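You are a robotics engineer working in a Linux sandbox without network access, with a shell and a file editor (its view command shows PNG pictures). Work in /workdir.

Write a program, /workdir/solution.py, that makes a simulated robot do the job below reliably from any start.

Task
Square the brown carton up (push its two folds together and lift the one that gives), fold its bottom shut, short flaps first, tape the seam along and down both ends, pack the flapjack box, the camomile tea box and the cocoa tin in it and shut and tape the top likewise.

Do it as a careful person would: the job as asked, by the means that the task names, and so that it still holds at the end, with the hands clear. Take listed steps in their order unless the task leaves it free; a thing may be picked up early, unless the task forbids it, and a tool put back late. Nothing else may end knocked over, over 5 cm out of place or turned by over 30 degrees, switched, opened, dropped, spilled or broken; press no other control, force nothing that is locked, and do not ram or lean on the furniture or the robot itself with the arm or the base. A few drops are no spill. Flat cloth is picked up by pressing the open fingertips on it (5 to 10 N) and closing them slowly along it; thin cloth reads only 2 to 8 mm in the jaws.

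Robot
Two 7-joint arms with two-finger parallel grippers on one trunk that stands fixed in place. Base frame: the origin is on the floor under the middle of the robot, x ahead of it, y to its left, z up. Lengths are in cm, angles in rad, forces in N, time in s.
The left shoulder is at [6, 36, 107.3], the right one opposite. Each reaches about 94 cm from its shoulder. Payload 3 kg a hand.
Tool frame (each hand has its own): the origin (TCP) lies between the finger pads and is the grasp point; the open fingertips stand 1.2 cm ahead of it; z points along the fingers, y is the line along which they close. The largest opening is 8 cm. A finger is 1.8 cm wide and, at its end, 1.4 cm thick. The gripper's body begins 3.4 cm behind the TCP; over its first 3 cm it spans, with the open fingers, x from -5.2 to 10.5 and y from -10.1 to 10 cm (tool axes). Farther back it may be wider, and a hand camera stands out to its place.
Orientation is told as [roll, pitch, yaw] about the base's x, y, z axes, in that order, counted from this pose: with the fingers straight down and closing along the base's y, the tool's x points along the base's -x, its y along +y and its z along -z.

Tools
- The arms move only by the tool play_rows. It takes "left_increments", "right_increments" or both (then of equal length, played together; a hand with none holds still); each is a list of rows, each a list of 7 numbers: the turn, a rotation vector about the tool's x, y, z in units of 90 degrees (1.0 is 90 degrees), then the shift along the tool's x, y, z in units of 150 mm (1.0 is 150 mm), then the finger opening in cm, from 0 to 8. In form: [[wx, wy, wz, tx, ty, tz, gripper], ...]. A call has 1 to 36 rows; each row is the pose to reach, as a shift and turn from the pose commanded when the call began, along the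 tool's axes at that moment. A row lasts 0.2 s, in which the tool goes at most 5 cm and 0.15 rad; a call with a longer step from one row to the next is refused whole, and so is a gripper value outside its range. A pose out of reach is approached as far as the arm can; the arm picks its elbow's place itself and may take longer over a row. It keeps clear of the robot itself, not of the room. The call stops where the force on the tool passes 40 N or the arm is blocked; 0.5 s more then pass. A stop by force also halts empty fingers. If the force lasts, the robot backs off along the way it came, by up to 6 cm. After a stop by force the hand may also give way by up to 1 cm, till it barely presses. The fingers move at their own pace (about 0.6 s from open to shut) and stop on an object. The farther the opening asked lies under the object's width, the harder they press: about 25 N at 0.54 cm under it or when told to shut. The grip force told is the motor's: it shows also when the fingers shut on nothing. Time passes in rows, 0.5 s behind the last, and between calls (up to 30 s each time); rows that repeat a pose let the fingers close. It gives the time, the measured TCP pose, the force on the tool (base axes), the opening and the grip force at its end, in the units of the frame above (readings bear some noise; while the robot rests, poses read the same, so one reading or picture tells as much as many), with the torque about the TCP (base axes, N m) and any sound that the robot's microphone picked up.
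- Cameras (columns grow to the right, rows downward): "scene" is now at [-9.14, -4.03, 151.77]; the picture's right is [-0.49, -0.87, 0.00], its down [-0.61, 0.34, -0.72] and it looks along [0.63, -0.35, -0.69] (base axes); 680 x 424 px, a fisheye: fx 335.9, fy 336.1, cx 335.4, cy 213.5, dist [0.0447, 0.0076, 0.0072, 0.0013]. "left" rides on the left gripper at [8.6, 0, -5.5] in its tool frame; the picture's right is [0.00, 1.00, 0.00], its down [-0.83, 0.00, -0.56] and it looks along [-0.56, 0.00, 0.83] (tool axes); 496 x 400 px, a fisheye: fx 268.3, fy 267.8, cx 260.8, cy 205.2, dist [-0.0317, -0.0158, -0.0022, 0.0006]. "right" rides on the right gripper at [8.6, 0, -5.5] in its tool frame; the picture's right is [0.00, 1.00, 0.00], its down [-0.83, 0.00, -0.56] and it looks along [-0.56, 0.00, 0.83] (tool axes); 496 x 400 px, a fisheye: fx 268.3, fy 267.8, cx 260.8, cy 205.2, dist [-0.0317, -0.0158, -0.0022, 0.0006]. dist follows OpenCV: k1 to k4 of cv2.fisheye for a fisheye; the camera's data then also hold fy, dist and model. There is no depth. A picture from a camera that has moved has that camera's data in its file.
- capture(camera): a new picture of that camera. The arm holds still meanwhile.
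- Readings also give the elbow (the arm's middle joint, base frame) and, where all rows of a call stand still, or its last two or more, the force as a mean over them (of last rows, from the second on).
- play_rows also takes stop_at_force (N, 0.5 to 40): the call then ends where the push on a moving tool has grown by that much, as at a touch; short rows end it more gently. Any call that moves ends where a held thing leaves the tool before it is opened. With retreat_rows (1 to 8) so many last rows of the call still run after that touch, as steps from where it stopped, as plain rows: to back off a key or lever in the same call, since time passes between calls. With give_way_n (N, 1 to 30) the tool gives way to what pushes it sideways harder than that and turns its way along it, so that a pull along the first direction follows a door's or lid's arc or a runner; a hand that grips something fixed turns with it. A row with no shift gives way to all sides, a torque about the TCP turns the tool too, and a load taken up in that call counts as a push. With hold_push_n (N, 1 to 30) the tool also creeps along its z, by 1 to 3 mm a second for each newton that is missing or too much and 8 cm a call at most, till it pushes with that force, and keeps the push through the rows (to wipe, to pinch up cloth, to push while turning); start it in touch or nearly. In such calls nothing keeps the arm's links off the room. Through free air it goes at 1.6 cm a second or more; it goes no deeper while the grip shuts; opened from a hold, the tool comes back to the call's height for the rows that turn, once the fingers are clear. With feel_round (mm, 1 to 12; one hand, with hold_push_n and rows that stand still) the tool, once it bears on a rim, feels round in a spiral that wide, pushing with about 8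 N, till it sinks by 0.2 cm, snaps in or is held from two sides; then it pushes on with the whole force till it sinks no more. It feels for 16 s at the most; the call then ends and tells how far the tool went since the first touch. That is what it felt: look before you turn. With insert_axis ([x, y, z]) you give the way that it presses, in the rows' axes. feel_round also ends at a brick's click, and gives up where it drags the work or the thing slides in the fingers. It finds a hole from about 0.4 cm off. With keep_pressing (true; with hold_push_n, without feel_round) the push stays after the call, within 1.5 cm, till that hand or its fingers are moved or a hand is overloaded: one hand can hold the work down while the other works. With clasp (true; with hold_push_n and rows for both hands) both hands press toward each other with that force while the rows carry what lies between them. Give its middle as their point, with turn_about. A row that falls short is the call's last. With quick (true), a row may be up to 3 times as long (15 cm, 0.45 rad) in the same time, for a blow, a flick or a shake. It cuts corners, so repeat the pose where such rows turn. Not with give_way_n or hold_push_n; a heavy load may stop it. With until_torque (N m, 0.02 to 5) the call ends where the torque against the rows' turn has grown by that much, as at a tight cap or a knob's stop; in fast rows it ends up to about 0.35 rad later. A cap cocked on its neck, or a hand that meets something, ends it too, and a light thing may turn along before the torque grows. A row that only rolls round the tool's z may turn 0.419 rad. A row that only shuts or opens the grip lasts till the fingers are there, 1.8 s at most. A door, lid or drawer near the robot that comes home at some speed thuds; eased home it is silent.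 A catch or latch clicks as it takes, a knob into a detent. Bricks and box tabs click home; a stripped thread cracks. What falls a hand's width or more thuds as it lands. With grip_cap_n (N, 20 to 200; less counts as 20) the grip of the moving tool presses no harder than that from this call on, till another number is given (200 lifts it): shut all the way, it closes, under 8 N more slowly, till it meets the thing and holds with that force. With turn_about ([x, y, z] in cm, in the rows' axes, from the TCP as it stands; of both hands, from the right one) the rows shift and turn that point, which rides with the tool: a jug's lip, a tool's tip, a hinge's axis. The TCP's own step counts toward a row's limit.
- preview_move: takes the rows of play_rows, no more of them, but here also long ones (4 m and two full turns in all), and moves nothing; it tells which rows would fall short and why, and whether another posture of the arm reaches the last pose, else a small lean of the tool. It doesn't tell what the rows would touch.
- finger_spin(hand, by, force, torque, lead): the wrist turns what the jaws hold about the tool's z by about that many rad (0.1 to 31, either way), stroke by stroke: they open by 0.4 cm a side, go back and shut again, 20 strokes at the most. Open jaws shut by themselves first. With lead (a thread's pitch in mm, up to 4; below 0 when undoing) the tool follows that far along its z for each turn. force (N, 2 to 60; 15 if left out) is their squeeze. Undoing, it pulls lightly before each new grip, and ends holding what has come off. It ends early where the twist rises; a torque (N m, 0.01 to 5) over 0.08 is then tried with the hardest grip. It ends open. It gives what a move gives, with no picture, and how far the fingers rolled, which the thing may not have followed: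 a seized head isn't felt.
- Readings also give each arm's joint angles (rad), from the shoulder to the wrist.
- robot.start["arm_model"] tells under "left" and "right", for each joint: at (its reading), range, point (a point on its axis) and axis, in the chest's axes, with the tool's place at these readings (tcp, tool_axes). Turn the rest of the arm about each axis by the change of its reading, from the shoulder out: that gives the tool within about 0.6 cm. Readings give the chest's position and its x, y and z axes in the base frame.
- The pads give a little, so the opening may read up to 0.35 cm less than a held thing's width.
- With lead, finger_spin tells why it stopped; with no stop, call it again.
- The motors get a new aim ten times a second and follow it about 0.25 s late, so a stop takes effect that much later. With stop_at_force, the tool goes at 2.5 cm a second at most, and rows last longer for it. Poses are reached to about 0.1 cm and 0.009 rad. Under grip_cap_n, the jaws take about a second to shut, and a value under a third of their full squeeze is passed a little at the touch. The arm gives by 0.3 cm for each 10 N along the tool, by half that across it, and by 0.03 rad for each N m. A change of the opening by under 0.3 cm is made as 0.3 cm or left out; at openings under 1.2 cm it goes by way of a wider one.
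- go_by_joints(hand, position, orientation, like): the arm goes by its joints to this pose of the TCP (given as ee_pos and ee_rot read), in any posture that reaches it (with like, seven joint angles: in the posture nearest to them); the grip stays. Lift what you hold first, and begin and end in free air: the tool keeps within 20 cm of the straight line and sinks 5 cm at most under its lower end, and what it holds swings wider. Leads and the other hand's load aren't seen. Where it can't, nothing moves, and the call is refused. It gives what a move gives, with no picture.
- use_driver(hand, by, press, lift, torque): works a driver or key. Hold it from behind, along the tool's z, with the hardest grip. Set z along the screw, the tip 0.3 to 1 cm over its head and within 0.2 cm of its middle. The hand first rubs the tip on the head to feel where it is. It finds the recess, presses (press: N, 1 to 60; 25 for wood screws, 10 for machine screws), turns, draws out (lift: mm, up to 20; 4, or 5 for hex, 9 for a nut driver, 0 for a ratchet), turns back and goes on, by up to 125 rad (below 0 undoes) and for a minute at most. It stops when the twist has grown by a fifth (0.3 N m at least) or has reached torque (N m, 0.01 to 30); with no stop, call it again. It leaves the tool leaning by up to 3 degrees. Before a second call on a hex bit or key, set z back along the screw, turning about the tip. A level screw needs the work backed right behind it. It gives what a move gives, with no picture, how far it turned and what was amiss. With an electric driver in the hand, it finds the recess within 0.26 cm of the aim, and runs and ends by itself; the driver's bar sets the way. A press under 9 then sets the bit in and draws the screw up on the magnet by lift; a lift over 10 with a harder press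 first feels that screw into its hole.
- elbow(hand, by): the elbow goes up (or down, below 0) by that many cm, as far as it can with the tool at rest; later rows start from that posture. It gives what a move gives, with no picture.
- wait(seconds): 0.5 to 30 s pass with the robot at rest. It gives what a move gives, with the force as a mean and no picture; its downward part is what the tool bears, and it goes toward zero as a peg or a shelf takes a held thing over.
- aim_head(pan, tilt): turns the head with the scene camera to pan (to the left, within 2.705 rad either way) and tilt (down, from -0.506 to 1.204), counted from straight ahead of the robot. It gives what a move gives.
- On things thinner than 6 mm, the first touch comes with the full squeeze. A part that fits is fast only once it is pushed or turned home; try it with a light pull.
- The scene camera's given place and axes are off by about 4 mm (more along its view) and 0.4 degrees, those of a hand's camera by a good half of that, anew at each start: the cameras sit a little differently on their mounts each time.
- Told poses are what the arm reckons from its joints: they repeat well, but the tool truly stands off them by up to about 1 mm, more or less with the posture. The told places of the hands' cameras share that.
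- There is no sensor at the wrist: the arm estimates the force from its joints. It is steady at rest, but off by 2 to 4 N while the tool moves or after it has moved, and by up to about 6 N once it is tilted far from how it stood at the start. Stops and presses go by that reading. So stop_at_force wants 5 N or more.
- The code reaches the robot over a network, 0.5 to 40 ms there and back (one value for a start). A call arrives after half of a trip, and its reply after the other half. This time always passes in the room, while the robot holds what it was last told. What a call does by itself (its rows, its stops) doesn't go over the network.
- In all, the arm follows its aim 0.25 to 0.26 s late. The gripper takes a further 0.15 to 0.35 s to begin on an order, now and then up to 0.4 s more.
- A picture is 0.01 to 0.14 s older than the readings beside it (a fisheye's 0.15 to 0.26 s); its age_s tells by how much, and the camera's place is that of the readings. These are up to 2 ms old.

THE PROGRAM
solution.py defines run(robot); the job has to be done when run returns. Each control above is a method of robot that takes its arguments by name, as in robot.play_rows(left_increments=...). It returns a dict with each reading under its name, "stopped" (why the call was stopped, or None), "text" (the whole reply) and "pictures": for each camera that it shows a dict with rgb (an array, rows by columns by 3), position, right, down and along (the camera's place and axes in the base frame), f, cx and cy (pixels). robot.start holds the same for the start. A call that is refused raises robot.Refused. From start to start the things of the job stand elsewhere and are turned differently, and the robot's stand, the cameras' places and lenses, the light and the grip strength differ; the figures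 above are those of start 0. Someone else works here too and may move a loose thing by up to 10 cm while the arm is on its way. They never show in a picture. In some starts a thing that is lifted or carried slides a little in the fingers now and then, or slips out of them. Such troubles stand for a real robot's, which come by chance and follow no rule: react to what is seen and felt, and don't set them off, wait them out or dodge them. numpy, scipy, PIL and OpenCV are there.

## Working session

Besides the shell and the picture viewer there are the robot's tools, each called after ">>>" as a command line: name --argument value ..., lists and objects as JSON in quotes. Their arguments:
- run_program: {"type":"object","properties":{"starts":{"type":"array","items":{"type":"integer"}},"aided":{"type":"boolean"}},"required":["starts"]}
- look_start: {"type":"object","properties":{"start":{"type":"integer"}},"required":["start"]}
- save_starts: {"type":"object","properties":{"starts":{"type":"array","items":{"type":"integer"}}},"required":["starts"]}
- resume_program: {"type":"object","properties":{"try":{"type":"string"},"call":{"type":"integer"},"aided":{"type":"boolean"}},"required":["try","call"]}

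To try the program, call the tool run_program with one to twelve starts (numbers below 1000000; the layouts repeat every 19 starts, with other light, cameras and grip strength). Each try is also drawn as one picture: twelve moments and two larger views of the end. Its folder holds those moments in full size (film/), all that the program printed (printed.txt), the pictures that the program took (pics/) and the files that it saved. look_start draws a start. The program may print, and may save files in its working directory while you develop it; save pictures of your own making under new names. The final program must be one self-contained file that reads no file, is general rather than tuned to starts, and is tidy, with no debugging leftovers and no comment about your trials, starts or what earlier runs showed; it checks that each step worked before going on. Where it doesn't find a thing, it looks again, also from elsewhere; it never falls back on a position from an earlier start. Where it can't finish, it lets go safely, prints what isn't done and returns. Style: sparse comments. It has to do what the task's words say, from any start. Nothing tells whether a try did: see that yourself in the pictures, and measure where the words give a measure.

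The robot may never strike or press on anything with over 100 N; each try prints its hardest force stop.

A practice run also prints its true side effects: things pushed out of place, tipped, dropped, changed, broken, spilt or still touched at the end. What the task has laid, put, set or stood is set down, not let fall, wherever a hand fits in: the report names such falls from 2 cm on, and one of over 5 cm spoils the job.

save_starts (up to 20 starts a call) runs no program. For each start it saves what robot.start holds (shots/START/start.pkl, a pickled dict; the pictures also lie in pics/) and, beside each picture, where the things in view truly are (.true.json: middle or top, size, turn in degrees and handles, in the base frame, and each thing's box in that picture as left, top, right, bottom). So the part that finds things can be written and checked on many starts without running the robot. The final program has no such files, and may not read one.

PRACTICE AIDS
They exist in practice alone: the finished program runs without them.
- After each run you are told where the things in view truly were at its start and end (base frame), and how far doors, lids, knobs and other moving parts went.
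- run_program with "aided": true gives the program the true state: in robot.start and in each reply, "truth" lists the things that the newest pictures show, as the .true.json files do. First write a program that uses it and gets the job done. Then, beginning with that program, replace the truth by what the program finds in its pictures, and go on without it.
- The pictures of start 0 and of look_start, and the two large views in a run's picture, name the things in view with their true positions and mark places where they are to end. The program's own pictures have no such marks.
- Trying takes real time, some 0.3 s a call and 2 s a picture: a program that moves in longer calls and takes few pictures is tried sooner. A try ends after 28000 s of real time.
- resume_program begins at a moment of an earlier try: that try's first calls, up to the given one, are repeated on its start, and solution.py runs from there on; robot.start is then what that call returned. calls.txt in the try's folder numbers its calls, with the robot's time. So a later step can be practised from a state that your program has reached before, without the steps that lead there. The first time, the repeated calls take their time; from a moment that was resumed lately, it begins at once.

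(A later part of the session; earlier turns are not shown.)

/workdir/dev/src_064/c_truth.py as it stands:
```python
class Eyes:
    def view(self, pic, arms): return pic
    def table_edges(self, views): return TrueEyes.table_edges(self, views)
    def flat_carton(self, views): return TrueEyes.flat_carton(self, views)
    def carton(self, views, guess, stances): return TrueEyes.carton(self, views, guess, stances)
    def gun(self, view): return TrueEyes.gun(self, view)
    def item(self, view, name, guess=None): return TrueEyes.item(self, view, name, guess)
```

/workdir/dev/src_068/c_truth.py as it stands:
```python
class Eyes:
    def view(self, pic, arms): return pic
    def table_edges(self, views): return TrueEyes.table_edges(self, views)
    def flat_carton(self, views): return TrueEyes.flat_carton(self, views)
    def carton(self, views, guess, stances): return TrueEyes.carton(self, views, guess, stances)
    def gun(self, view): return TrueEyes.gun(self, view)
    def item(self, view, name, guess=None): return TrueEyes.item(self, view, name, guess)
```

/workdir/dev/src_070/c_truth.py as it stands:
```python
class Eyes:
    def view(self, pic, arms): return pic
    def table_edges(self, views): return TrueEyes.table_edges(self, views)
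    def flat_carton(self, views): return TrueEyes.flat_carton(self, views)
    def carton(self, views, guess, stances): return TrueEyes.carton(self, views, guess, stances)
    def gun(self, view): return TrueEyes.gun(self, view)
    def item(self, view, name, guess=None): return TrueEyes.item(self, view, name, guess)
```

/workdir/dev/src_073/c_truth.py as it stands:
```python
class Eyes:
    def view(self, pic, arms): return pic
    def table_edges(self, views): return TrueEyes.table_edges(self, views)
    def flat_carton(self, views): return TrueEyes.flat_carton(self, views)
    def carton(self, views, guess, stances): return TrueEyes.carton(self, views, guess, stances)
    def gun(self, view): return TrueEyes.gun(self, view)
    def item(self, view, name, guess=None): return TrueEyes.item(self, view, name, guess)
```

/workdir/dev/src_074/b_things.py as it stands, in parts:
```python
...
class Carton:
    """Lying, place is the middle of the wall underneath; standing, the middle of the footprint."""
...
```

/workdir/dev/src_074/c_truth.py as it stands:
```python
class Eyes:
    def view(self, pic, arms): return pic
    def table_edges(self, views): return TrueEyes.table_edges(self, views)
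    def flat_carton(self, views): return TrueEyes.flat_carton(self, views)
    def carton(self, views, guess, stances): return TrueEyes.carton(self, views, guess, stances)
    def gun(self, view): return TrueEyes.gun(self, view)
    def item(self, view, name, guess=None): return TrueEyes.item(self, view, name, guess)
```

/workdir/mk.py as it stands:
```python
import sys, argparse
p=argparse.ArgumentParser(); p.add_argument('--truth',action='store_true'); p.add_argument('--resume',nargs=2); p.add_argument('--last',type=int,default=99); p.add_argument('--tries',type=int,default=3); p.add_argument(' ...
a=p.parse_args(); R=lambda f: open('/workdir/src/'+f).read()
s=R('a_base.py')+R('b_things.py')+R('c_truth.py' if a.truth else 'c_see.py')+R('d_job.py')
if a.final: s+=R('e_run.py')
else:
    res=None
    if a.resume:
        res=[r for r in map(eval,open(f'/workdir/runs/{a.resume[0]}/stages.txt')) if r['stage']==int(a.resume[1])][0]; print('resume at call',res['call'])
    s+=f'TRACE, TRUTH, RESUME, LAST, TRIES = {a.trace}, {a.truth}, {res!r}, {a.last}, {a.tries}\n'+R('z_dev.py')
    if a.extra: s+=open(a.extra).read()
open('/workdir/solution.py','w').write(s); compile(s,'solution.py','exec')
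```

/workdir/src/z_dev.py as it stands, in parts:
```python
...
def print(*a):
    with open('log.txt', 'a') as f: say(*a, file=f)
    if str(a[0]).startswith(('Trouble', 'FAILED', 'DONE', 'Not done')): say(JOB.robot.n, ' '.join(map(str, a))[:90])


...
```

>>> run_program --starts '[26,52,68,71]'

```text
start 26: the program ran to its end; ended at 190 s after 94 calls; force stops 0; side effects: none; picture: runs/087_start26/film.png
truly, at the start (base frame, cm): brown carton middle [73.7, -20.0, 74.2], turned -111.0 degrees; flapjack box middle [62.6, 9.3, 76.1], turned 64.0 degrees; brown carton inside top [69.1, -18.2, 81.8], turned -111.0 degrees; camomile tea box middle [77.1, 1.4, 76.4], turned 166.0 degrees; cocoa tin middle [51.3, 10.5, 76.8], turned 155.0 degrees; brown carton back bottom flap middle [59.6, -30.5, 75.1], turned to 0.0 degrees (shut 90.0, open 0.0); brown carton back wall middle [68.3, -33.9, 75.1], turned to 178.0 degrees (shut 90.0, open 0.0); brown carton front bottom flap middle [65.0, -16.6, 74.2], turned to 0.0 degrees (shut 90.0, open 0.0); brown carton left bottom flap middle [66.6, -13.4, 74.8], turned to 0.0 degrees (shut 90.0, open 0.0); brown carton back top flap middle [77.1, -37.3, 75.1], turned to 0.0 degrees (shut 90.0, open 0.0); brown carton left wall middle [75.0, -16.7, 74.8], turned to 2.0 degrees (shut 90.0, open 0.0); brown carton front top flap middle [82.5, -23.4, 74.2], turned to 0.0 degrees (shut 90.0, open 0.0); red tape gun middle [77.7, -53.4, 76.9], turned 12.0 degrees; brown carton left top flap middle [83.4, -19.9, 74.8], turned to 0.0 degrees (shut 90.0, open 0.0)
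truly, at the end (base frame, cm): brown carton middle [58.5, -9.3, 87.1], turned -90.0 degrees; flapjack box middle [65.6, 32.8, 76.1], turned 90.0 degrees; camomile tea box middle [75.0, 32.8, 76.4], turned 90.0 degrees; cocoa tin middle [56.1, 32.9, 76.8], turned 125.0 degrees; brown carton right bottom flap middle [66.4, -18.2, 94.8], turned to 48.9 degrees (shut 90.0, open 0.0); brown carton back bottom flap middle [73.9, -10.4, 96.5], turned to -2.1 degrees (shut 90.0, open 0.0); brown carton front bottom flap middle [58.5, -9.3, 96.5], turned to 0.2 degrees (shut 90.0, open 0.0); brown carton right wall middle [66.2, -21.0, 87.1], turned to 85.0 degrees (shut 90.0, open 0.0); brown carton left bottom flap middle [66.1, 1.3, 96.1], turned to 0.0 degrees (shut 90.0, open 0.0); brown carton back wall middle [73.8, -10.5, 87.1], turned to 95.0 degrees (shut 90.0, open 0.0); brown carton left wall middle [66.1, 1.3, 87.1], turned to 85.0 degrees (shut 90.0, open 0.0); brown carton right top flap middle [66.2, -21.0, 78.2], turned to -0.0 degrees (shut 90.0, open 0.0); brown carton back top flap middle [73.8, -10.5, 77.8], turned to 0.0 degrees (shut 90.0, open 0.0); brown carton front top flap middle [58.6, -9.3, 77.8], turned to 1.4 degrees (shut 90.0, open 0.0); brown carton left top flap middle [66.1, 1.3, 78.2], turned to 0.0 degrees (shut 90.0, open 0.0)
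truly, parts that move: brown carton back bottom flap turns from 90 (shut) to 0 (open) degrees: 0 at the start, -5.8 to 0 on the way, -2.1 at the end; brown carton back wall turns from 90 (shut) to 0 (open) degrees: 178 at the start, 89.2 to 178 on the way, 95 at the end; brown carton front bottom flap turns from 90 (shut) to 0 (open) degrees: 0 at the start, 0 to 0.2 on the way, 0.2 at the end; brown carton left bottom flap turns from 90 (shut) to 0 (open) degrees: 0 at the start, 0 to 0 on the way, 0 at the end; brown carton back top flap turns from 90 (shut) to 0 (open) degrees: 0 at the start, 0 to 0 on the way, 0 at the end; brown carton left wall turns from 90 (shut) to 0 (open) degrees: 2 at the start, 2 to 90.8 on the way, 85 at the end; brown carton front top flap turns from 90 (shut) to 0 (open) degrees: 0 at the start, 0 to 1.6 on the way, 1.4 at the end; brown carton left top flap turns from 90 (shut) to 0 (open) degrees: 0 at the start, 0 to 0 on the way, 0 at the end
94 DONE 94

start 52: the program ran to its end; ended at 182 s after 87 calls; force stops 0; side effects: none; picture: runs/087_start52/film.png
truly, at the start (base frame, cm): brown carton middle [58.9, -23.8, 74.2], turned -91.0 degrees; flapjack box middle [71.9, 21.9, 76.1], turned 86.0 degrees; brown carton inside top [54.0, -23.7, 81.8], turned -91.0 degrees; camomile tea box middle [74.1, 4.0, 76.4], turned -5.0 degrees; cocoa tin middle [60.5, -6.9, 76.8], turned -68.0 degrees; brown carton back bottom flap middle [49.2, -38.6, 75.1], turned to 0.0 degrees (shut 90.0, open 0.0); brown carton front bottom flap middle [49.5, -23.6, 74.2], turned to 0.0 degrees (shut 90.0, open 0.0); brown carton left bottom flap middle [50.0, -20.1, 74.8], turned to 0.0 degrees (shut 90.0, open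 0.0); brown carton back wall middle [58.6, -38.8, 75.1], turned to 178.0 degrees (shut 90.0, open 0.0); brown carton left wall middle [59.0, -20.3, 74.8], turned to 2.0 degrees (shut 90.0, open 0.0); brown carton back top flap middle [68.0, -39.0, 75.1], turned to 0.0 degrees (shut 90.0, open 0.0); brown carton front top flap middle [68.3, -24.0, 74.2], turned to 0.0 degrees (shut 90.0, open 0.0); brown carton left top flap middle [68.0, -20.5, 74.8], turned to 0.0 degrees (shut 90.0, open 0.0)
truly, at the end (base frame, cm): brown carton middle [58.5, -9.0, 87.1], turned -90.0 degrees; flapjack box middle [75.0, 33.0, 76.1], turned 90.0 degrees; camomile tea box middle [65.5, 33.0, 76.4], turned -90.0 degrees; cocoa tin middle [56.1, 33.0, 76.8], turned -67.0 degrees; brown carton right bottom flap middle [66.5, -18.2, 95.0], turned to 45.6 degrees (shut 90.0, open 0.0); brown carton back bottom flap middle [74.0, -10.4, 96.5], turned to -2.7 degrees (shut 90.0, open 0.0); brown carton front bottom flap middle [58.6, -9.0, 96.5], turned to 1.3 degrees (shut 90.0, open 0.0); brown carton right wall middle [66.2, -20.9, 87.1], turned to 84.0 degrees (shut 90.0, open 0.0); brown carton left bottom flap middle [66.1, 1.5, 96.1], turned to 0.0 degrees (shut 90.0, open 0.0); brown carton back wall middle [73.8, -10.4, 87.1], turned to 96.0 degrees (shut 90.0, open 0.0); brown carton left wall middle [66.1, 1.5, 87.1], turned to 84.0 degrees (shut 90.0, open 0.0); brown carton right top flap middle [66.2, -20.9, 78.2], turned to -0.0 degrees (shut 90.0, open 0.0); brown carton back top flap middle [73.8, -10.4, 77.8], turned to 0.1 degrees (shut 90.0, open 0.0); brown carton front top flap middle [58.6, -9.0, 77.8], turned to 1.4 degrees (shut 90.0, open 0.0); brown carton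 left top flap middle [66.1, 1.5, 78.2], turned to 0.0 degrees (shut 90.0, open 0.0)
truly, parts that move: brown carton back bottom flap turns from 90 (shut) to 0 (open) degrees: 0 at the start, -6 to 0 on the way, -2.7 at the end; brown carton front bottom flap turns from 90 (shut) to 0 (open) degrees: 0 at the start, 0 to 1.4 on the way, 1.3 at the end; brown carton left bottom flap turns from 90 (shut) to 0 (open) degrees: 0 at the start, 0 to 0 on the way, 0 at the end; brown carton back wall turns from 90 (shut) to 0 (open) degrees: 178 at the start, 89.6 to 178 on the way, 96 at the end; brown carton left wall turns from 90 (shut) to 0 (open) degrees: 2 at the start, 2 to 90.4 on the way, 84 at the end; brown carton back top flap turns from 90 (shut) to 0 (open) degrees: 0 at the start, 0 to 0.1 on the way, 0.1 at the end; brown carton front top flap turns from 90 (shut) to 0 (open) degrees: 0 at the start, 0 to 3.3 on the way, 1.4 at the end; brown carton left top flap turns from 90 (shut) to 0 (open) degrees: 0 at the start, 0 to 0 on the way, 0 at the end
87 DONE 87

start 68: the program ran to its end; ended at 217 s after 108 calls; force stops 0; side effects: none; picture: runs/087_start68/film.png
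truly, at the start (base frame, cm): brown carton middle [71.4, -21.0, 74.2], turned -87.0 degrees; flapjack box middle [63.8, 0.2, 76.1], turned 18.0 degrees; brown carton inside top [66.5, -21.3, 81.8], turned -87.0 degrees; camomile tea box middle [66.4, 20.3, 76.4], turned -8.0 degrees; cocoa tin middle [81.1, -2.2, 76.8], turned 77.0 degrees; brown carton back bottom flap middle [62.8, -36.4, 75.1], turned to 0.0 degrees (shut 90.0, open 0.0); brown carton front bottom flap middle [62.1, -21.5, 74.2], turned to 0.0 degrees (shut 90.0, open 0.0); brown carton left bottom flap middle [62.3, -17.9, 74.8], turned to 0.0 degrees (shut 90.0, open 0.0); brown carton back wall middle [72.1, -36.0, 75.1], turned to 178.0 degrees (shut 90.0, open 0.0); brown carton left wall middle [71.3, -17.5, 74.8], turned to 2.0 degrees (shut 90.0, open 0.0); brown carton back top flap middle [81.5, -35.5, 75.1], turned to 0.0 degrees (shut 90.0, open 0.0)
truly, at the end (base frame, cm): brown carton middle [58.6, -9.1, 87.1], turned -90.0 degrees; flapjack box middle [59.3, 33.1, 76.1], turned 90.0 degrees; camomile tea box middle [68.8, 33.2, 76.4], turned -90.0 degrees; cocoa tin middle [78.2, 33.3, 76.8], turned 17.0 degrees; brown carton right bottom flap middle [66.4, -17.9, 94.6], turned to 53.8 degrees (shut 90.0, open 0.0); brown carton back bottom flap middle [74.0, -10.4, 96.5], turned to -2.1 degrees (shut 90.0, open 0.0); brown carton front bottom flap middle [58.6, -9.1, 96.5], turned to 0.3 degrees (shut 90.0, open 0.0); brown carton right wall middle [66.2, -20.9, 87.1], turned to 85.5 degrees (shut 90.0, open 0.0); brown carton left bottom flap middle [66.3, 1.4, 96.1], turned to 0.0 degrees (shut 90.0, open 0.0); brown carton back wall middle [73.9, -10.4, 87.1], turned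 to 94.5 degrees (shut 90.0, open 0.0); brown carton left wall middle [66.3, 1.4, 87.1], turned to 85.5 degrees (shut 90.0, open 0.0); brown carton right top flap middle [66.2, -20.9, 78.2], turned to -0.0 degrees (shut 90.0, open 0.0); brown carton back top flap middle [73.9, -10.4, 77.8], turned to 0.1 degrees (shut 90.0, open 0.0); brown carton front top flap middle [58.7, -9.1, 77.8], turned to 1.5 degrees (shut 90.0, open 0.0); brown carton left top flap middle [66.3, 1.4, 78.2], turned to 0.0 degrees (shut 90.0, open 0.0)
truly, parts that move: brown carton back bottom flap turns from 90 (shut) to 0 (open) degrees: 0 at the start, -5.2 to 0 on the way, -2.1 at the end; brown carton front bottom flap turns from 90 (shut) to 0 (open) degrees: 0 at the start, 0 to 0.3 on the way, 0.3 at the end; brown carton left bottom flap turns from 90 (shut) to 0 (open) degrees: 0 at the start, 0 to 0 on the way, 0 at the end; brown carton back wall turns from 90 (shut) to 0 (open) degrees: 178 at the start, 88.7 to 178 on the way, 94.5 at the end; brown carton left wall turns from 90 (shut) to 0 (open) degrees: 2 at the start, 2 to 91.3 on the way, 85.5 at the end; brown carton back top flap turns from 90 (shut) to 0 (open) degrees: 0 at the start, 0 to 0.1 on the way, 0.1 at the end; brown carton left top flap turns from 90 (shut) to 0 (open) degrees: 0 at the start, 0 to 0 on the way, 0 at the end; brown carton front top flap turns from 90 (shut) to 0 (open) degrees: 0 at the start, 0 to 1.9 on the way, 1.5 at the end
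25 Trouble: a thing slipped out of the left hand
108 DONE 108

start 71: the program ran to its end; ended at 185 s after 87 calls; force stops 0; side effects: none; picture: runs/087_start71/film.png
truly, at the start (base frame, cm): brown carton middle [58.9, -23.8, 74.2], turned -91.0 degrees; flapjack box middle [71.9, 21.9, 76.1], turned 86.0 degrees; brown carton inside top [54.0, -23.7, 81.8], turned -91.0 degrees; camomile tea box middle [74.1, 4.0, 76.4], turned -5.0 degrees; cocoa tin middle [60.5, -6.9, 76.8], turned -68.0 degrees; brown carton back bottom flap middle [49.2, -38.6, 75.1], turned to 0.0 degrees (shut 90.0, open 0.0); brown carton back wall middle [58.6, -38.8, 75.1], turned to 178.0 degrees (shut 90.0, open 0.0); brown carton back top flap middle [68.0, -39.0, 75.1], turned to 0.0 degrees (shut 90.0, open 0.0); brown carton front bottom flap middle [49.5, -23.6, 74.2], turned to 0.0 degrees (shut 90.0, open 0.0); brown carton left bottom flap middle [50.0, -20.1, 74.8], turned to 0.0 degrees (shut 90.0, open 0.0); brown carton left wall middle [59.0, -20.3, 74.8], turned to 2.0 degrees (shut 90.0, open 0.0); brown carton front top flap middle [68.3, -24.0, 74.2], turned to 0.0 degrees (shut 90.0, open 0.0); brown carton left top flap middle [68.0, -20.5, 74.8], turned to 0.0 degrees (shut 90.0, open 0.0)
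truly, at the end (base frame, cm): brown carton middle [59.2, -7.4, 87.1], turned -93.0 degrees; flapjack box middle [75.1, 32.7, 76.1], turned 92.0 degrees; brown carton inside top [66.8, -7.7, 92.1], turned -93.0 degrees; camomile tea box middle [65.5, 32.8, 76.4], turned -90.0 degrees; cocoa tin middle [55.9, 32.6, 76.8], turned -67.0 degrees; brown carton right bottom flap middle [66.6, -18.4, 95.5], turned to 32.4 degrees (shut 90.0, open 0.0); brown carton back bottom flap middle [74.4, -11.0, 96.5], turned to -4.5 degrees (shut 90.0, open 0.0); brown carton front bottom flap middle [59.2, -7.4, 96.5], turned to 1.1 degrees (shut 90.0, open 0.0); brown carton right wall middle [66.1, -20.4, 87.1], turned to 78.6 degrees (shut 90.0, open 0.0); brown carton left bottom flap middle [67.2, 2.0, 96.1], turned to 0.0 degrees (shut 90.0, open 0.0); brown carton back wall middle [74.1, -11.0, 87.1], turned to 101.4 degrees (shut 90.0, open 0.0); brown carton left wall middle [67.2, 2.0, 87.1], turned to 78.6 degrees (shut 90.0, open 0.0); brown carton right top flap middle [66.1, -20.4, 78.2], turned to -0.0 degrees (shut 90.0, open 0.0); brown carton back top flap middle [74.1, -11.0, 77.8], turned to 0.1 degrees (shut 90.0, open 0.0); brown carton front top flap middle [59.3, -7.4, 77.8], turned to 2.5 degrees (shut 90.0, open 0.0); brown carton left top flap middle [67.2, 2.0, 78.2], turned to -0.5 degrees (shut 90.0, open 0.0)
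truly, parts that move: brown carton back bottom flap turns from 90 (shut) to 0 (open) degrees: 0 at the start, -6.5 to 0 on the way, -4.5 at the end; brown carton back wall turns from 90 (shut) to 0 (open) degrees: 178 at the start, 88.7 to 178 on the way, 101.4 at the end; brown carton back top flap turns from 90 (shut) to 0 (open) degrees: 0 at the start, 0 to 0.1 on the way, 0.1 at the end; brown carton front bottom flap turns from 90 (shut) to 0 (open) degrees: 0 at the start, 0 to 4.3 on the way, 1.1 at the end; brown carton left bottom flap turns from 90 (shut) to 0 (open) degrees: 0 at the start, 0 to 0 on the way, 0 at the end; brown carton left wall turns from 90 (shut) to 0 (open) degrees: 2 at the start, 2 to 91.3 on the way, 78.6 at the end; brown carton front top flap turns from 90 (shut) to 0 (open) degrees: 0 at the start, 0 to 15.8 on the way, 2.5 at the end; brown carton left top flap turns from 90 (shut) to 0 (open) degrees: 0 at the start, -0.5 to 0 on the way, -0.5 at the end
87 DONE 87
```

```bash
cd /workdir && for f in runs/0{70,73,76,85,86}_*/log.txt; do grep -B1 "^== 3\|^DONE [0-9]\{2,3\}$" $f | grep -m1 "true bottom up" | sed 's/.*true bottom up [^ ]* [^ ]* //; s/ r.* f/ f/; s/ [0-9]*s$//' ; done | sort | tr '\n' ';'; echo; grep "sq \|carton" runs/087_start71/log.txt | cut -c1-200 | sed "s/array//g; s/[()',]//g; s/  */ /g"
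```

```text
sk81 f38;sk83 f43;sk84 f45;sk84 f45;sk84 f45;sk84 f46;sk85 f48;sk85 f48;sk85 f48;sk85 f49;sk85 f49;sk85 f49;sk85 f49;sk85 f50;sk85 f50;sk85 f50;sk85 f50;sk85 f51;sk85 f52;sk85 f52;sk85 f52;sk85 f52;sk85 f52;sk85 f52;sk86 f52;sk86 f54;sk86 f54;sk86 f54;sk86 f54;sk86 f54;sk86 f55;sk86 f55;sk86 f55;sk86 f56;sk86 f56;sk86 f56;sk86 f56;sk86 f57;sk86 f57;sk86 f57;sk86 f57;sk86 f57;sk86 f58;sk86 f58;sk86 f58;sk86 f58;sk86 f59;sk86 f59;sk86 f59;sk86 f59;sk86 f59;sk86 f62;sk86 f62;sk87 f64;
 5 flat_carton 1.39 lying 58.4-23.8 -90.7 sk2 
== 2 square the carton up 39
 42 flat_carton 1.33 lying 58.3-23.9 -90.8 sk2 
 49 flat_carton 1.32 lying 65.7-10.8 -93.8 sk2 
 sq 0 l [-1. 1. -1.] [ 0.01 -0. ] r [1. 2. 2.] [ 0.01 -0.07]
 sq 0 l [ 0. 21. 0.] [1.02 0.02] r [ -1. -18. 2.] [-1. 0.07]
 sq 6.0 l [-0. 22. 0.] [1.06 0.02] r [ -0. -20. 1.] [-0.97 0.11]
 sq 13.0 l [-0. 21. 1.] [0.94 0.01] r [ -2. -17. 3.] [-0.87 0.21]
 sq 20.0 l [-1. 19. 0.] [0.87 0.01] r [ -1. -16. 4.] [-0.76 0.18]
 sq 30.0 l [-0. 14. -3.] [ 0.71 -0.15] r [ -1. -12. 5.] [-0.51 0.32]
 sq 45.0 l [-0. 10. -3.] [ 0.58 -0.03] r [ 0. -9. 6.] [-0.4 0.3]
 sq 60.0 l [-1. 8. -3.] [ 0.41 -0.01] r [ 0. -9. 10.] [-0.2 0.42]
 sq 75.0 l [-1. 3. -4.] [ 0.08 -0.03] r [ 1. -5. 11.] [-0.23 0.58]
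 sq 85.0 l [-2. 2. -4.] [0.01 0.01] r [ 0. -4. 14.] [-0.11 0.72]
 sq 92.0 l [-2. 4. -3.] [0.19 0.16] r [-1. -2. 18.] [-0.01 0.86]
 74 carton 1.12 lying 69.6-6.0 -86.7 sk77 4s
 87 carton 1.17 bottom up 67.0-9.0 -91.8 sk82 r2 l2 f36 n8 4s
```

```bash
cd /workdir && python - <<'EOF'
L=[eval(l) for l in open('runs/087_start71/stages.txt')]
s=L[-1]; import re
st=re.sub(r"'carton': Carton\(.*?taped=False\)", "'carton': Carton(stance='bottom up', place=array([67.,-9.,74.]), yaw=-91.8, skew=82)", s['state'])
open('runs/087_start71/stages.txt','a').write(repr(dict(stage=3,call=87,state=st))+'\n'); print(st[-700:])
EOF
python mk.py --resume 087_start71 3 --last 3
```

```text
5.4, 5.6), name='cocoa tin'), 'flapjack box': Block(place=array([75., 33., 74.]), yaw=90, size=(13.0, 4.6, 4.2), name='flapjack box'), 'camomile tea box': Block(place=array([65.5, 33. , 74. ]), yaw=90, size=(11.0, 5.2, 4.8), name='camomile tea box')}, 'inside': {}, 'tints': {'left': array([ 0.01 ,  0.   , -0.049], dtype=float32), 'right': array([-0.018,  0.   ,  0.018], dtype=float32)}, 'front': np.float64(47.200000000000074), 'left_edge': np.float64(44.59999999999994), 'carton': Carton(stance='bottom up', place=array([67.,-9.,74.]), yaw=-91.8, skew=82), 'gun': Gun(place=array([ 76.6 , -61.09,  74.  ]), yaw=np.float64(-12.0), tilt=0, rise=0), 'gun_home': None, 'work': array([62., -3., 74.])}
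resume at call 87
```

>>> resume_program --try "runs/087_start71" --call 87 --aided true

```text
start 71: the program crashed; ended at 185 s after 0 calls; force stops 0; side effects: none; picture: runs/088_start71/film.png
truly, at the start (base frame, cm): brown carton middle [58.9, -23.8, 74.2], turned -91.0 degrees; flapjack box middle [71.9, 21.9, 76.1], turned 86.0 degrees; brown carton inside top [54.0, -23.7, 81.8], turned -91.0 degrees; camomile tea box middle [74.1, 4.0, 76.4], turned -5.0 degrees; cocoa tin middle [60.5, -6.9, 76.8], turned -68.0 degrees; brown carton back bottom flap middle [49.2, -38.6, 75.1], turned to 0.0 degrees (shut 90.0, open 0.0); brown carton back wall middle [58.6, -38.8, 75.1], turned to 178.0 degrees (shut 90.0, open 0.0); brown carton back top flap middle [68.0, -39.0, 75.1], turned to 0.0 degrees (shut 90.0, open 0.0); brown carton front bottom flap middle [49.5, -23.6, 74.2], turned to 0.0 degrees (shut 90.0, open 0.0); brown carton left bottom flap middle [50.0, -20.1, 74.8], turned to 0.0 degrees (shut 90.0, open 0.0); brown carton left wall middle [59.0, -20.3, 74.8], turned to 2.0 degrees (shut 90.0, open 0.0); brown carton front top flap middle [68.3, -24.0, 74.2], turned to 0.0 degrees (shut 90.0, open 0.0); brown carton left top flap middle [68.0, -20.5, 74.8], turned to 0.0 degrees (shut 90.0, open 0.0)
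truly, at the end (base frame, cm): brown carton middle [59.2, -7.4, 87.1], turned -93.0 degrees; flapjack box middle [75.1, 32.7, 76.1], turned 92.0 degrees; brown carton inside top [66.8, -7.7, 92.1], turned -93.0 degrees; camomile tea box middle [65.5, 32.8, 76.4], turned -90.0 degrees; cocoa tin middle [55.9, 32.6, 76.8], turned -67.0 degrees; brown carton right bottom flap middle [66.6, -18.4, 95.5], turned to 32.4 degrees (shut 90.0, open 0.0); brown carton back bottom flap middle [74.4, -11.0, 96.5], turned to -4.5 degrees (shut 90.0, open 0.0); brown carton front bottom flap middle [59.2, -7.4, 96.5], turned to 1.1 degrees (shut 90.0, open 0.0); brown carton right wall middle [66.1, -20.4, 87.1], turned to 78.6 degrees (shut 90.0, open 0.0); brown carton left bottom flap middle [67.2, 2.0, 96.1], turned to 0.0 degrees (shut 90.0, open 0.0); brown carton back wall middle [74.1, -11.0, 87.1], turned to 101.4 degrees (shut 90.0, open 0.0); brown carton left wall middle [67.2, 2.0, 87.1], turned to 78.6 degrees (shut 90.0, open 0.0); brown carton right top flap middle [66.1, -20.4, 78.2], turned to -0.0 degrees (shut 90.0, open 0.0); brown carton back top flap middle [74.1, -11.0, 77.8], turned to 0.1 degrees (shut 90.0, open 0.0); brown carton front top flap middle [59.3, -7.4, 77.8], turned to 2.5 degrees (shut 90.0, open 0.0); brown carton left top flap middle [67.2, 2.0, 78.2], turned to -0.5 degrees (shut 90.0, open 0.0)
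truly, parts that move: brown carton back bottom flap turns from 90 (shut) to 0 (open) degrees: 0 at the start, -6.5 to 0 on the way, -4.5 at the end; brown carton back wall turns from 90 (shut) to 0 (open) degrees: 178 at the start, 88.7 to 178 on the way, 101.4 at the end; brown carton back top flap turns from 90 (shut) to 0 (open) degrees: 0 at the start, 0 to 0.1 on the way, 0.1 at the end; brown carton front bottom flap turns from 90 (shut) to 0 (open) degrees: 0 at the start, 0 to 4.3 on the way, 1.1 at the end; brown carton left bottom flap turns from 90 (shut) to 0 (open) degrees: 0 at the start, 0 to 0 on the way, 0 at the end; brown carton left wall turns from 90 (shut) to 0 (open) degrees: 2 at the start, 2 to 91.3 on the way, 78.6 at the end; brown carton front top flap turns from 90 (shut) to 0 (open) degrees: 0 at the start, 0 to 15.8 on the way, 2.5 at the end; brown carton left top flap turns from 90 (shut) to 0 (open) degrees: 0 at the start, -0.5 to 0 on the way, -0.5 at the end
Traceback (most recent call last):
  File "solution.py", line 1870, in run
    for k, v in eval(RESUME['state'], {**globals(), 'array': np.array, 'np': np}).items(): setattr(job, k, v)
                ~~~~^^^^^^^^^^^^^^^^^^^^^^^^^^^^^^^^^^^^^^^^^^^^^^^^^^^^^^^^^^^^^
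  File "<string>", line 1, in <module>
NameError: name 'float32' is not defined. Did you mean: 'float'?
```

```bash
cd /workdir && sed -i "s/'array': np.array, 'np': np/'array': np.array, 'np': np, 'float32': np.float32/" src/z_dev.py && python mk.py --resume 087_start71 3 --last 3
```

```text
resume at call 87
```

>>> resume_program --try "runs/087_start71" --call 87 --aided true

```text
start 71: the program ran to its end; ended at 476 s after 133 calls; force stops 0; side effects: none; picture: runs/089_start71/film.png
truly, at the start (base frame, cm): brown carton middle [58.9, -23.8, 74.2], turned -91.0 degrees; flapjack box middle [71.9, 21.9, 76.1], turned 86.0 degrees; brown carton inside top [54.0, -23.7, 81.8], turned -91.0 degrees; camomile tea box middle [74.1, 4.0, 76.4], turned -5.0 degrees; cocoa tin middle [60.5, -6.9, 76.8], turned -68.0 degrees; brown carton back bottom flap middle [49.2, -38.6, 75.1], turned to 0.0 degrees (shut 90.0, open 0.0); brown carton back wall middle [58.6, -38.8, 75.1], turned to 178.0 degrees (shut 90.0, open 0.0); brown carton back top flap middle [68.0, -39.0, 75.1], turned to 0.0 degrees (shut 90.0, open 0.0); brown carton front bottom flap middle [49.5, -23.6, 74.2], turned to 0.0 degrees (shut 90.0, open 0.0); brown carton left bottom flap middle [50.0, -20.1, 74.8], turned to 0.0 degrees (shut 90.0, open 0.0); brown carton left wall middle [59.0, -20.3, 74.8], turned to 2.0 degrees (shut 90.0, open 0.0); brown carton front top flap middle [68.3, -24.0, 74.2], turned to 0.0 degrees (shut 90.0, open 0.0); brown carton left top flap middle [68.0, -20.5, 74.8], turned to 0.0 degrees (shut 90.0, open 0.0)
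truly, at the end (base frame, cm): brown carton middle [59.3, -9.9, 87.1], turned -33.0 degrees; flapjack box middle [75.1, 32.7, 76.1], turned 92.0 degrees; brown carton inside top [63.5, -3.5, 92.1], turned -33.0 degrees; camomile tea box middle [65.5, 32.8, 76.4], turned -90.0 degrees; cocoa tin middle [55.9, 32.6, 76.8], turned -67.0 degrees; brown carton right bottom flap middle [70.0, -7.5, 92.3], turned to 90.0 degrees (shut 90.0, open 0.0); brown carton left bottom flap middle [57.5, 0.2, 92.3], turned to 90.0 degrees (shut 90.0, open 0.0); brown carton front bottom flap middle [61.4, -6.7, 92.7], turned to 90.2 degrees (shut 90.0, open 0.0); brown carton right wall middle [73.2, -9.7, 87.1], turned to 87.4 degrees (shut 90.0, open 0.0); brown carton left wall middle [54.3, 2.4, 87.1], turned to 87.4 degrees (shut 90.0, open 0.0); brown carton back bottom flap middle [66.1, -0.6, 92.7], turned to 90.3 degrees (shut 90.0, open 0.0); brown carton back wall middle [68.2, 2.6, 87.1], turned to 92.6 degrees (shut 90.0, open 0.0); brown carton right top flap middle [73.2, -9.7, 78.2], turned to 0.0 degrees (shut 90.0, open 0.0); brown carton left top flap middle [54.3, 2.4, 78.2], turned to -0.5 degrees (shut 90.0, open 0.0); brown carton front top flap middle [59.4, -9.9, 77.8], turned to 0.7 degrees (shut 90.0, open 0.0); brown carton back top flap middle [68.1, 2.6, 77.8], turned to 1.0 degrees (shut 90.0, open 0.0)
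truly, parts that move: brown carton back bottom flap turns from 90 (shut) to 0 (open) degrees: 0 at the start, -6.1 to 90.3 on the way, 90.3 at the end; brown carton back wall turns from 90 (shut) to 0 (open) degrees: 178 at the start, 92.4 to 178 on the way, 92.6 at the end; brown carton back top flap turns from 90 (shut) to 0 (open) degrees: 0 at the start, -0.1 to 2 on the way, 1 at the end; brown carton front bottom flap turns from 90 (shut) to 0 (open) degrees: 0 at the start, -1.4 to 90.3 on the way, 90.2 at the end; brown carton left bottom flap turns from 90 (shut) to 0 (open) degrees: 0 at the start, 0 to 112.1 on the way, 90 at the end; brown carton left wall turns from 90 (shut) to 0 (open) degrees: 2 at the start, 2 to 87.6 on the way, 87.4 at the end; brown carton front top flap turns from 90 (shut) to 0 (open) degrees: 0 at the start, 0 to 2.6 on the way, 0.7 at the end; brown carton left top flap turns from 90 (shut) to 0 (open) degrees: 0 at the start, -0.5 to 0 on the way, -0.5 at the end
220 DONE 220
```

```bash
cd /workdir && grep -v "^    [0-9-]" runs/089_start71/log.txt | cut -c1-170
```

```text
== 3 shut and tape the bottom 87
  91 carton 1.17 bottom up (66.8,-8.9) -92.5 sk82 r2 l2 f34 n8  | true bottom up (66.8,-9.3) -93.0 sk79 r1 l-4 n0 f32 3s
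    grip right 0.32 23.8
  102 carton 1.28 bottom up (62.7,-3.4) -28.4 sk79 r-2 l-6 f36 n0  | true bottom up (62.8,-3.2) -28.0 sk76 r-0 l-6 n0 f32 3s
  110 carton 1.24 bottom up (63.4,-2.0) -38.1 sk87 r2 l0 f90 n9  | true bottom up (63.4,-2.1) -38.0 sk87 r-0 l-1 n0 f94 3s
  120 carton 1.20 bottom up (63.0,-0.6) -41.4 sk87 r0 l-2 f58 n93  | true bottom up (63.1,-0.6) -41.0 sk87 r-1 l-1 n94 f54 3s
    grip right 0.32 23.8
  131 carton 1.28 bottom up (62.2,-3.0) -28.2 sk88 r0 l0 f58 n75  | true bottom up (62.1,-3.1) -28.0 sk87 r-0 l-1 n71 f54 3s
  153 carton 1.14 bottom up (63.7,-3.9) -33.6 sk88 r93 l93 f93 n72  | true bottom up (63.7,-3.6) -33.0 sk88 r90 l90 n90 f90 
  158 gun 1.26 (76.4,-60.9) -12.9   | true (76.6,-60.7) -14.0  
    grip right 2.21 24.2
  169 gun 1.02 (66.0,-44.1) -98.7   | true (66.2,-44.1) -100.0  
    grip right 2.19 24.1
  176 gun_sits_well 1.02 True  
    feel 12.11 gives 0.28
    feel 0.92 gives 0.34
    feel 12.20 gives 0.24
  220 carton 1.18 bottom up (63.8,-3.7) -33.1 sk88 r93 l93 f90 n90  | true bottom up (63.8,-3.7) -33.0 sk87 r90 l90 n90 f90 3s
  220 untaped 1.18 0  
  220 untaped 1.18 0  
  220 untaped 1.18 0  
DONE 220
```

```bash
cd /workdir && python mk.py
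```

```text
(no output)
```

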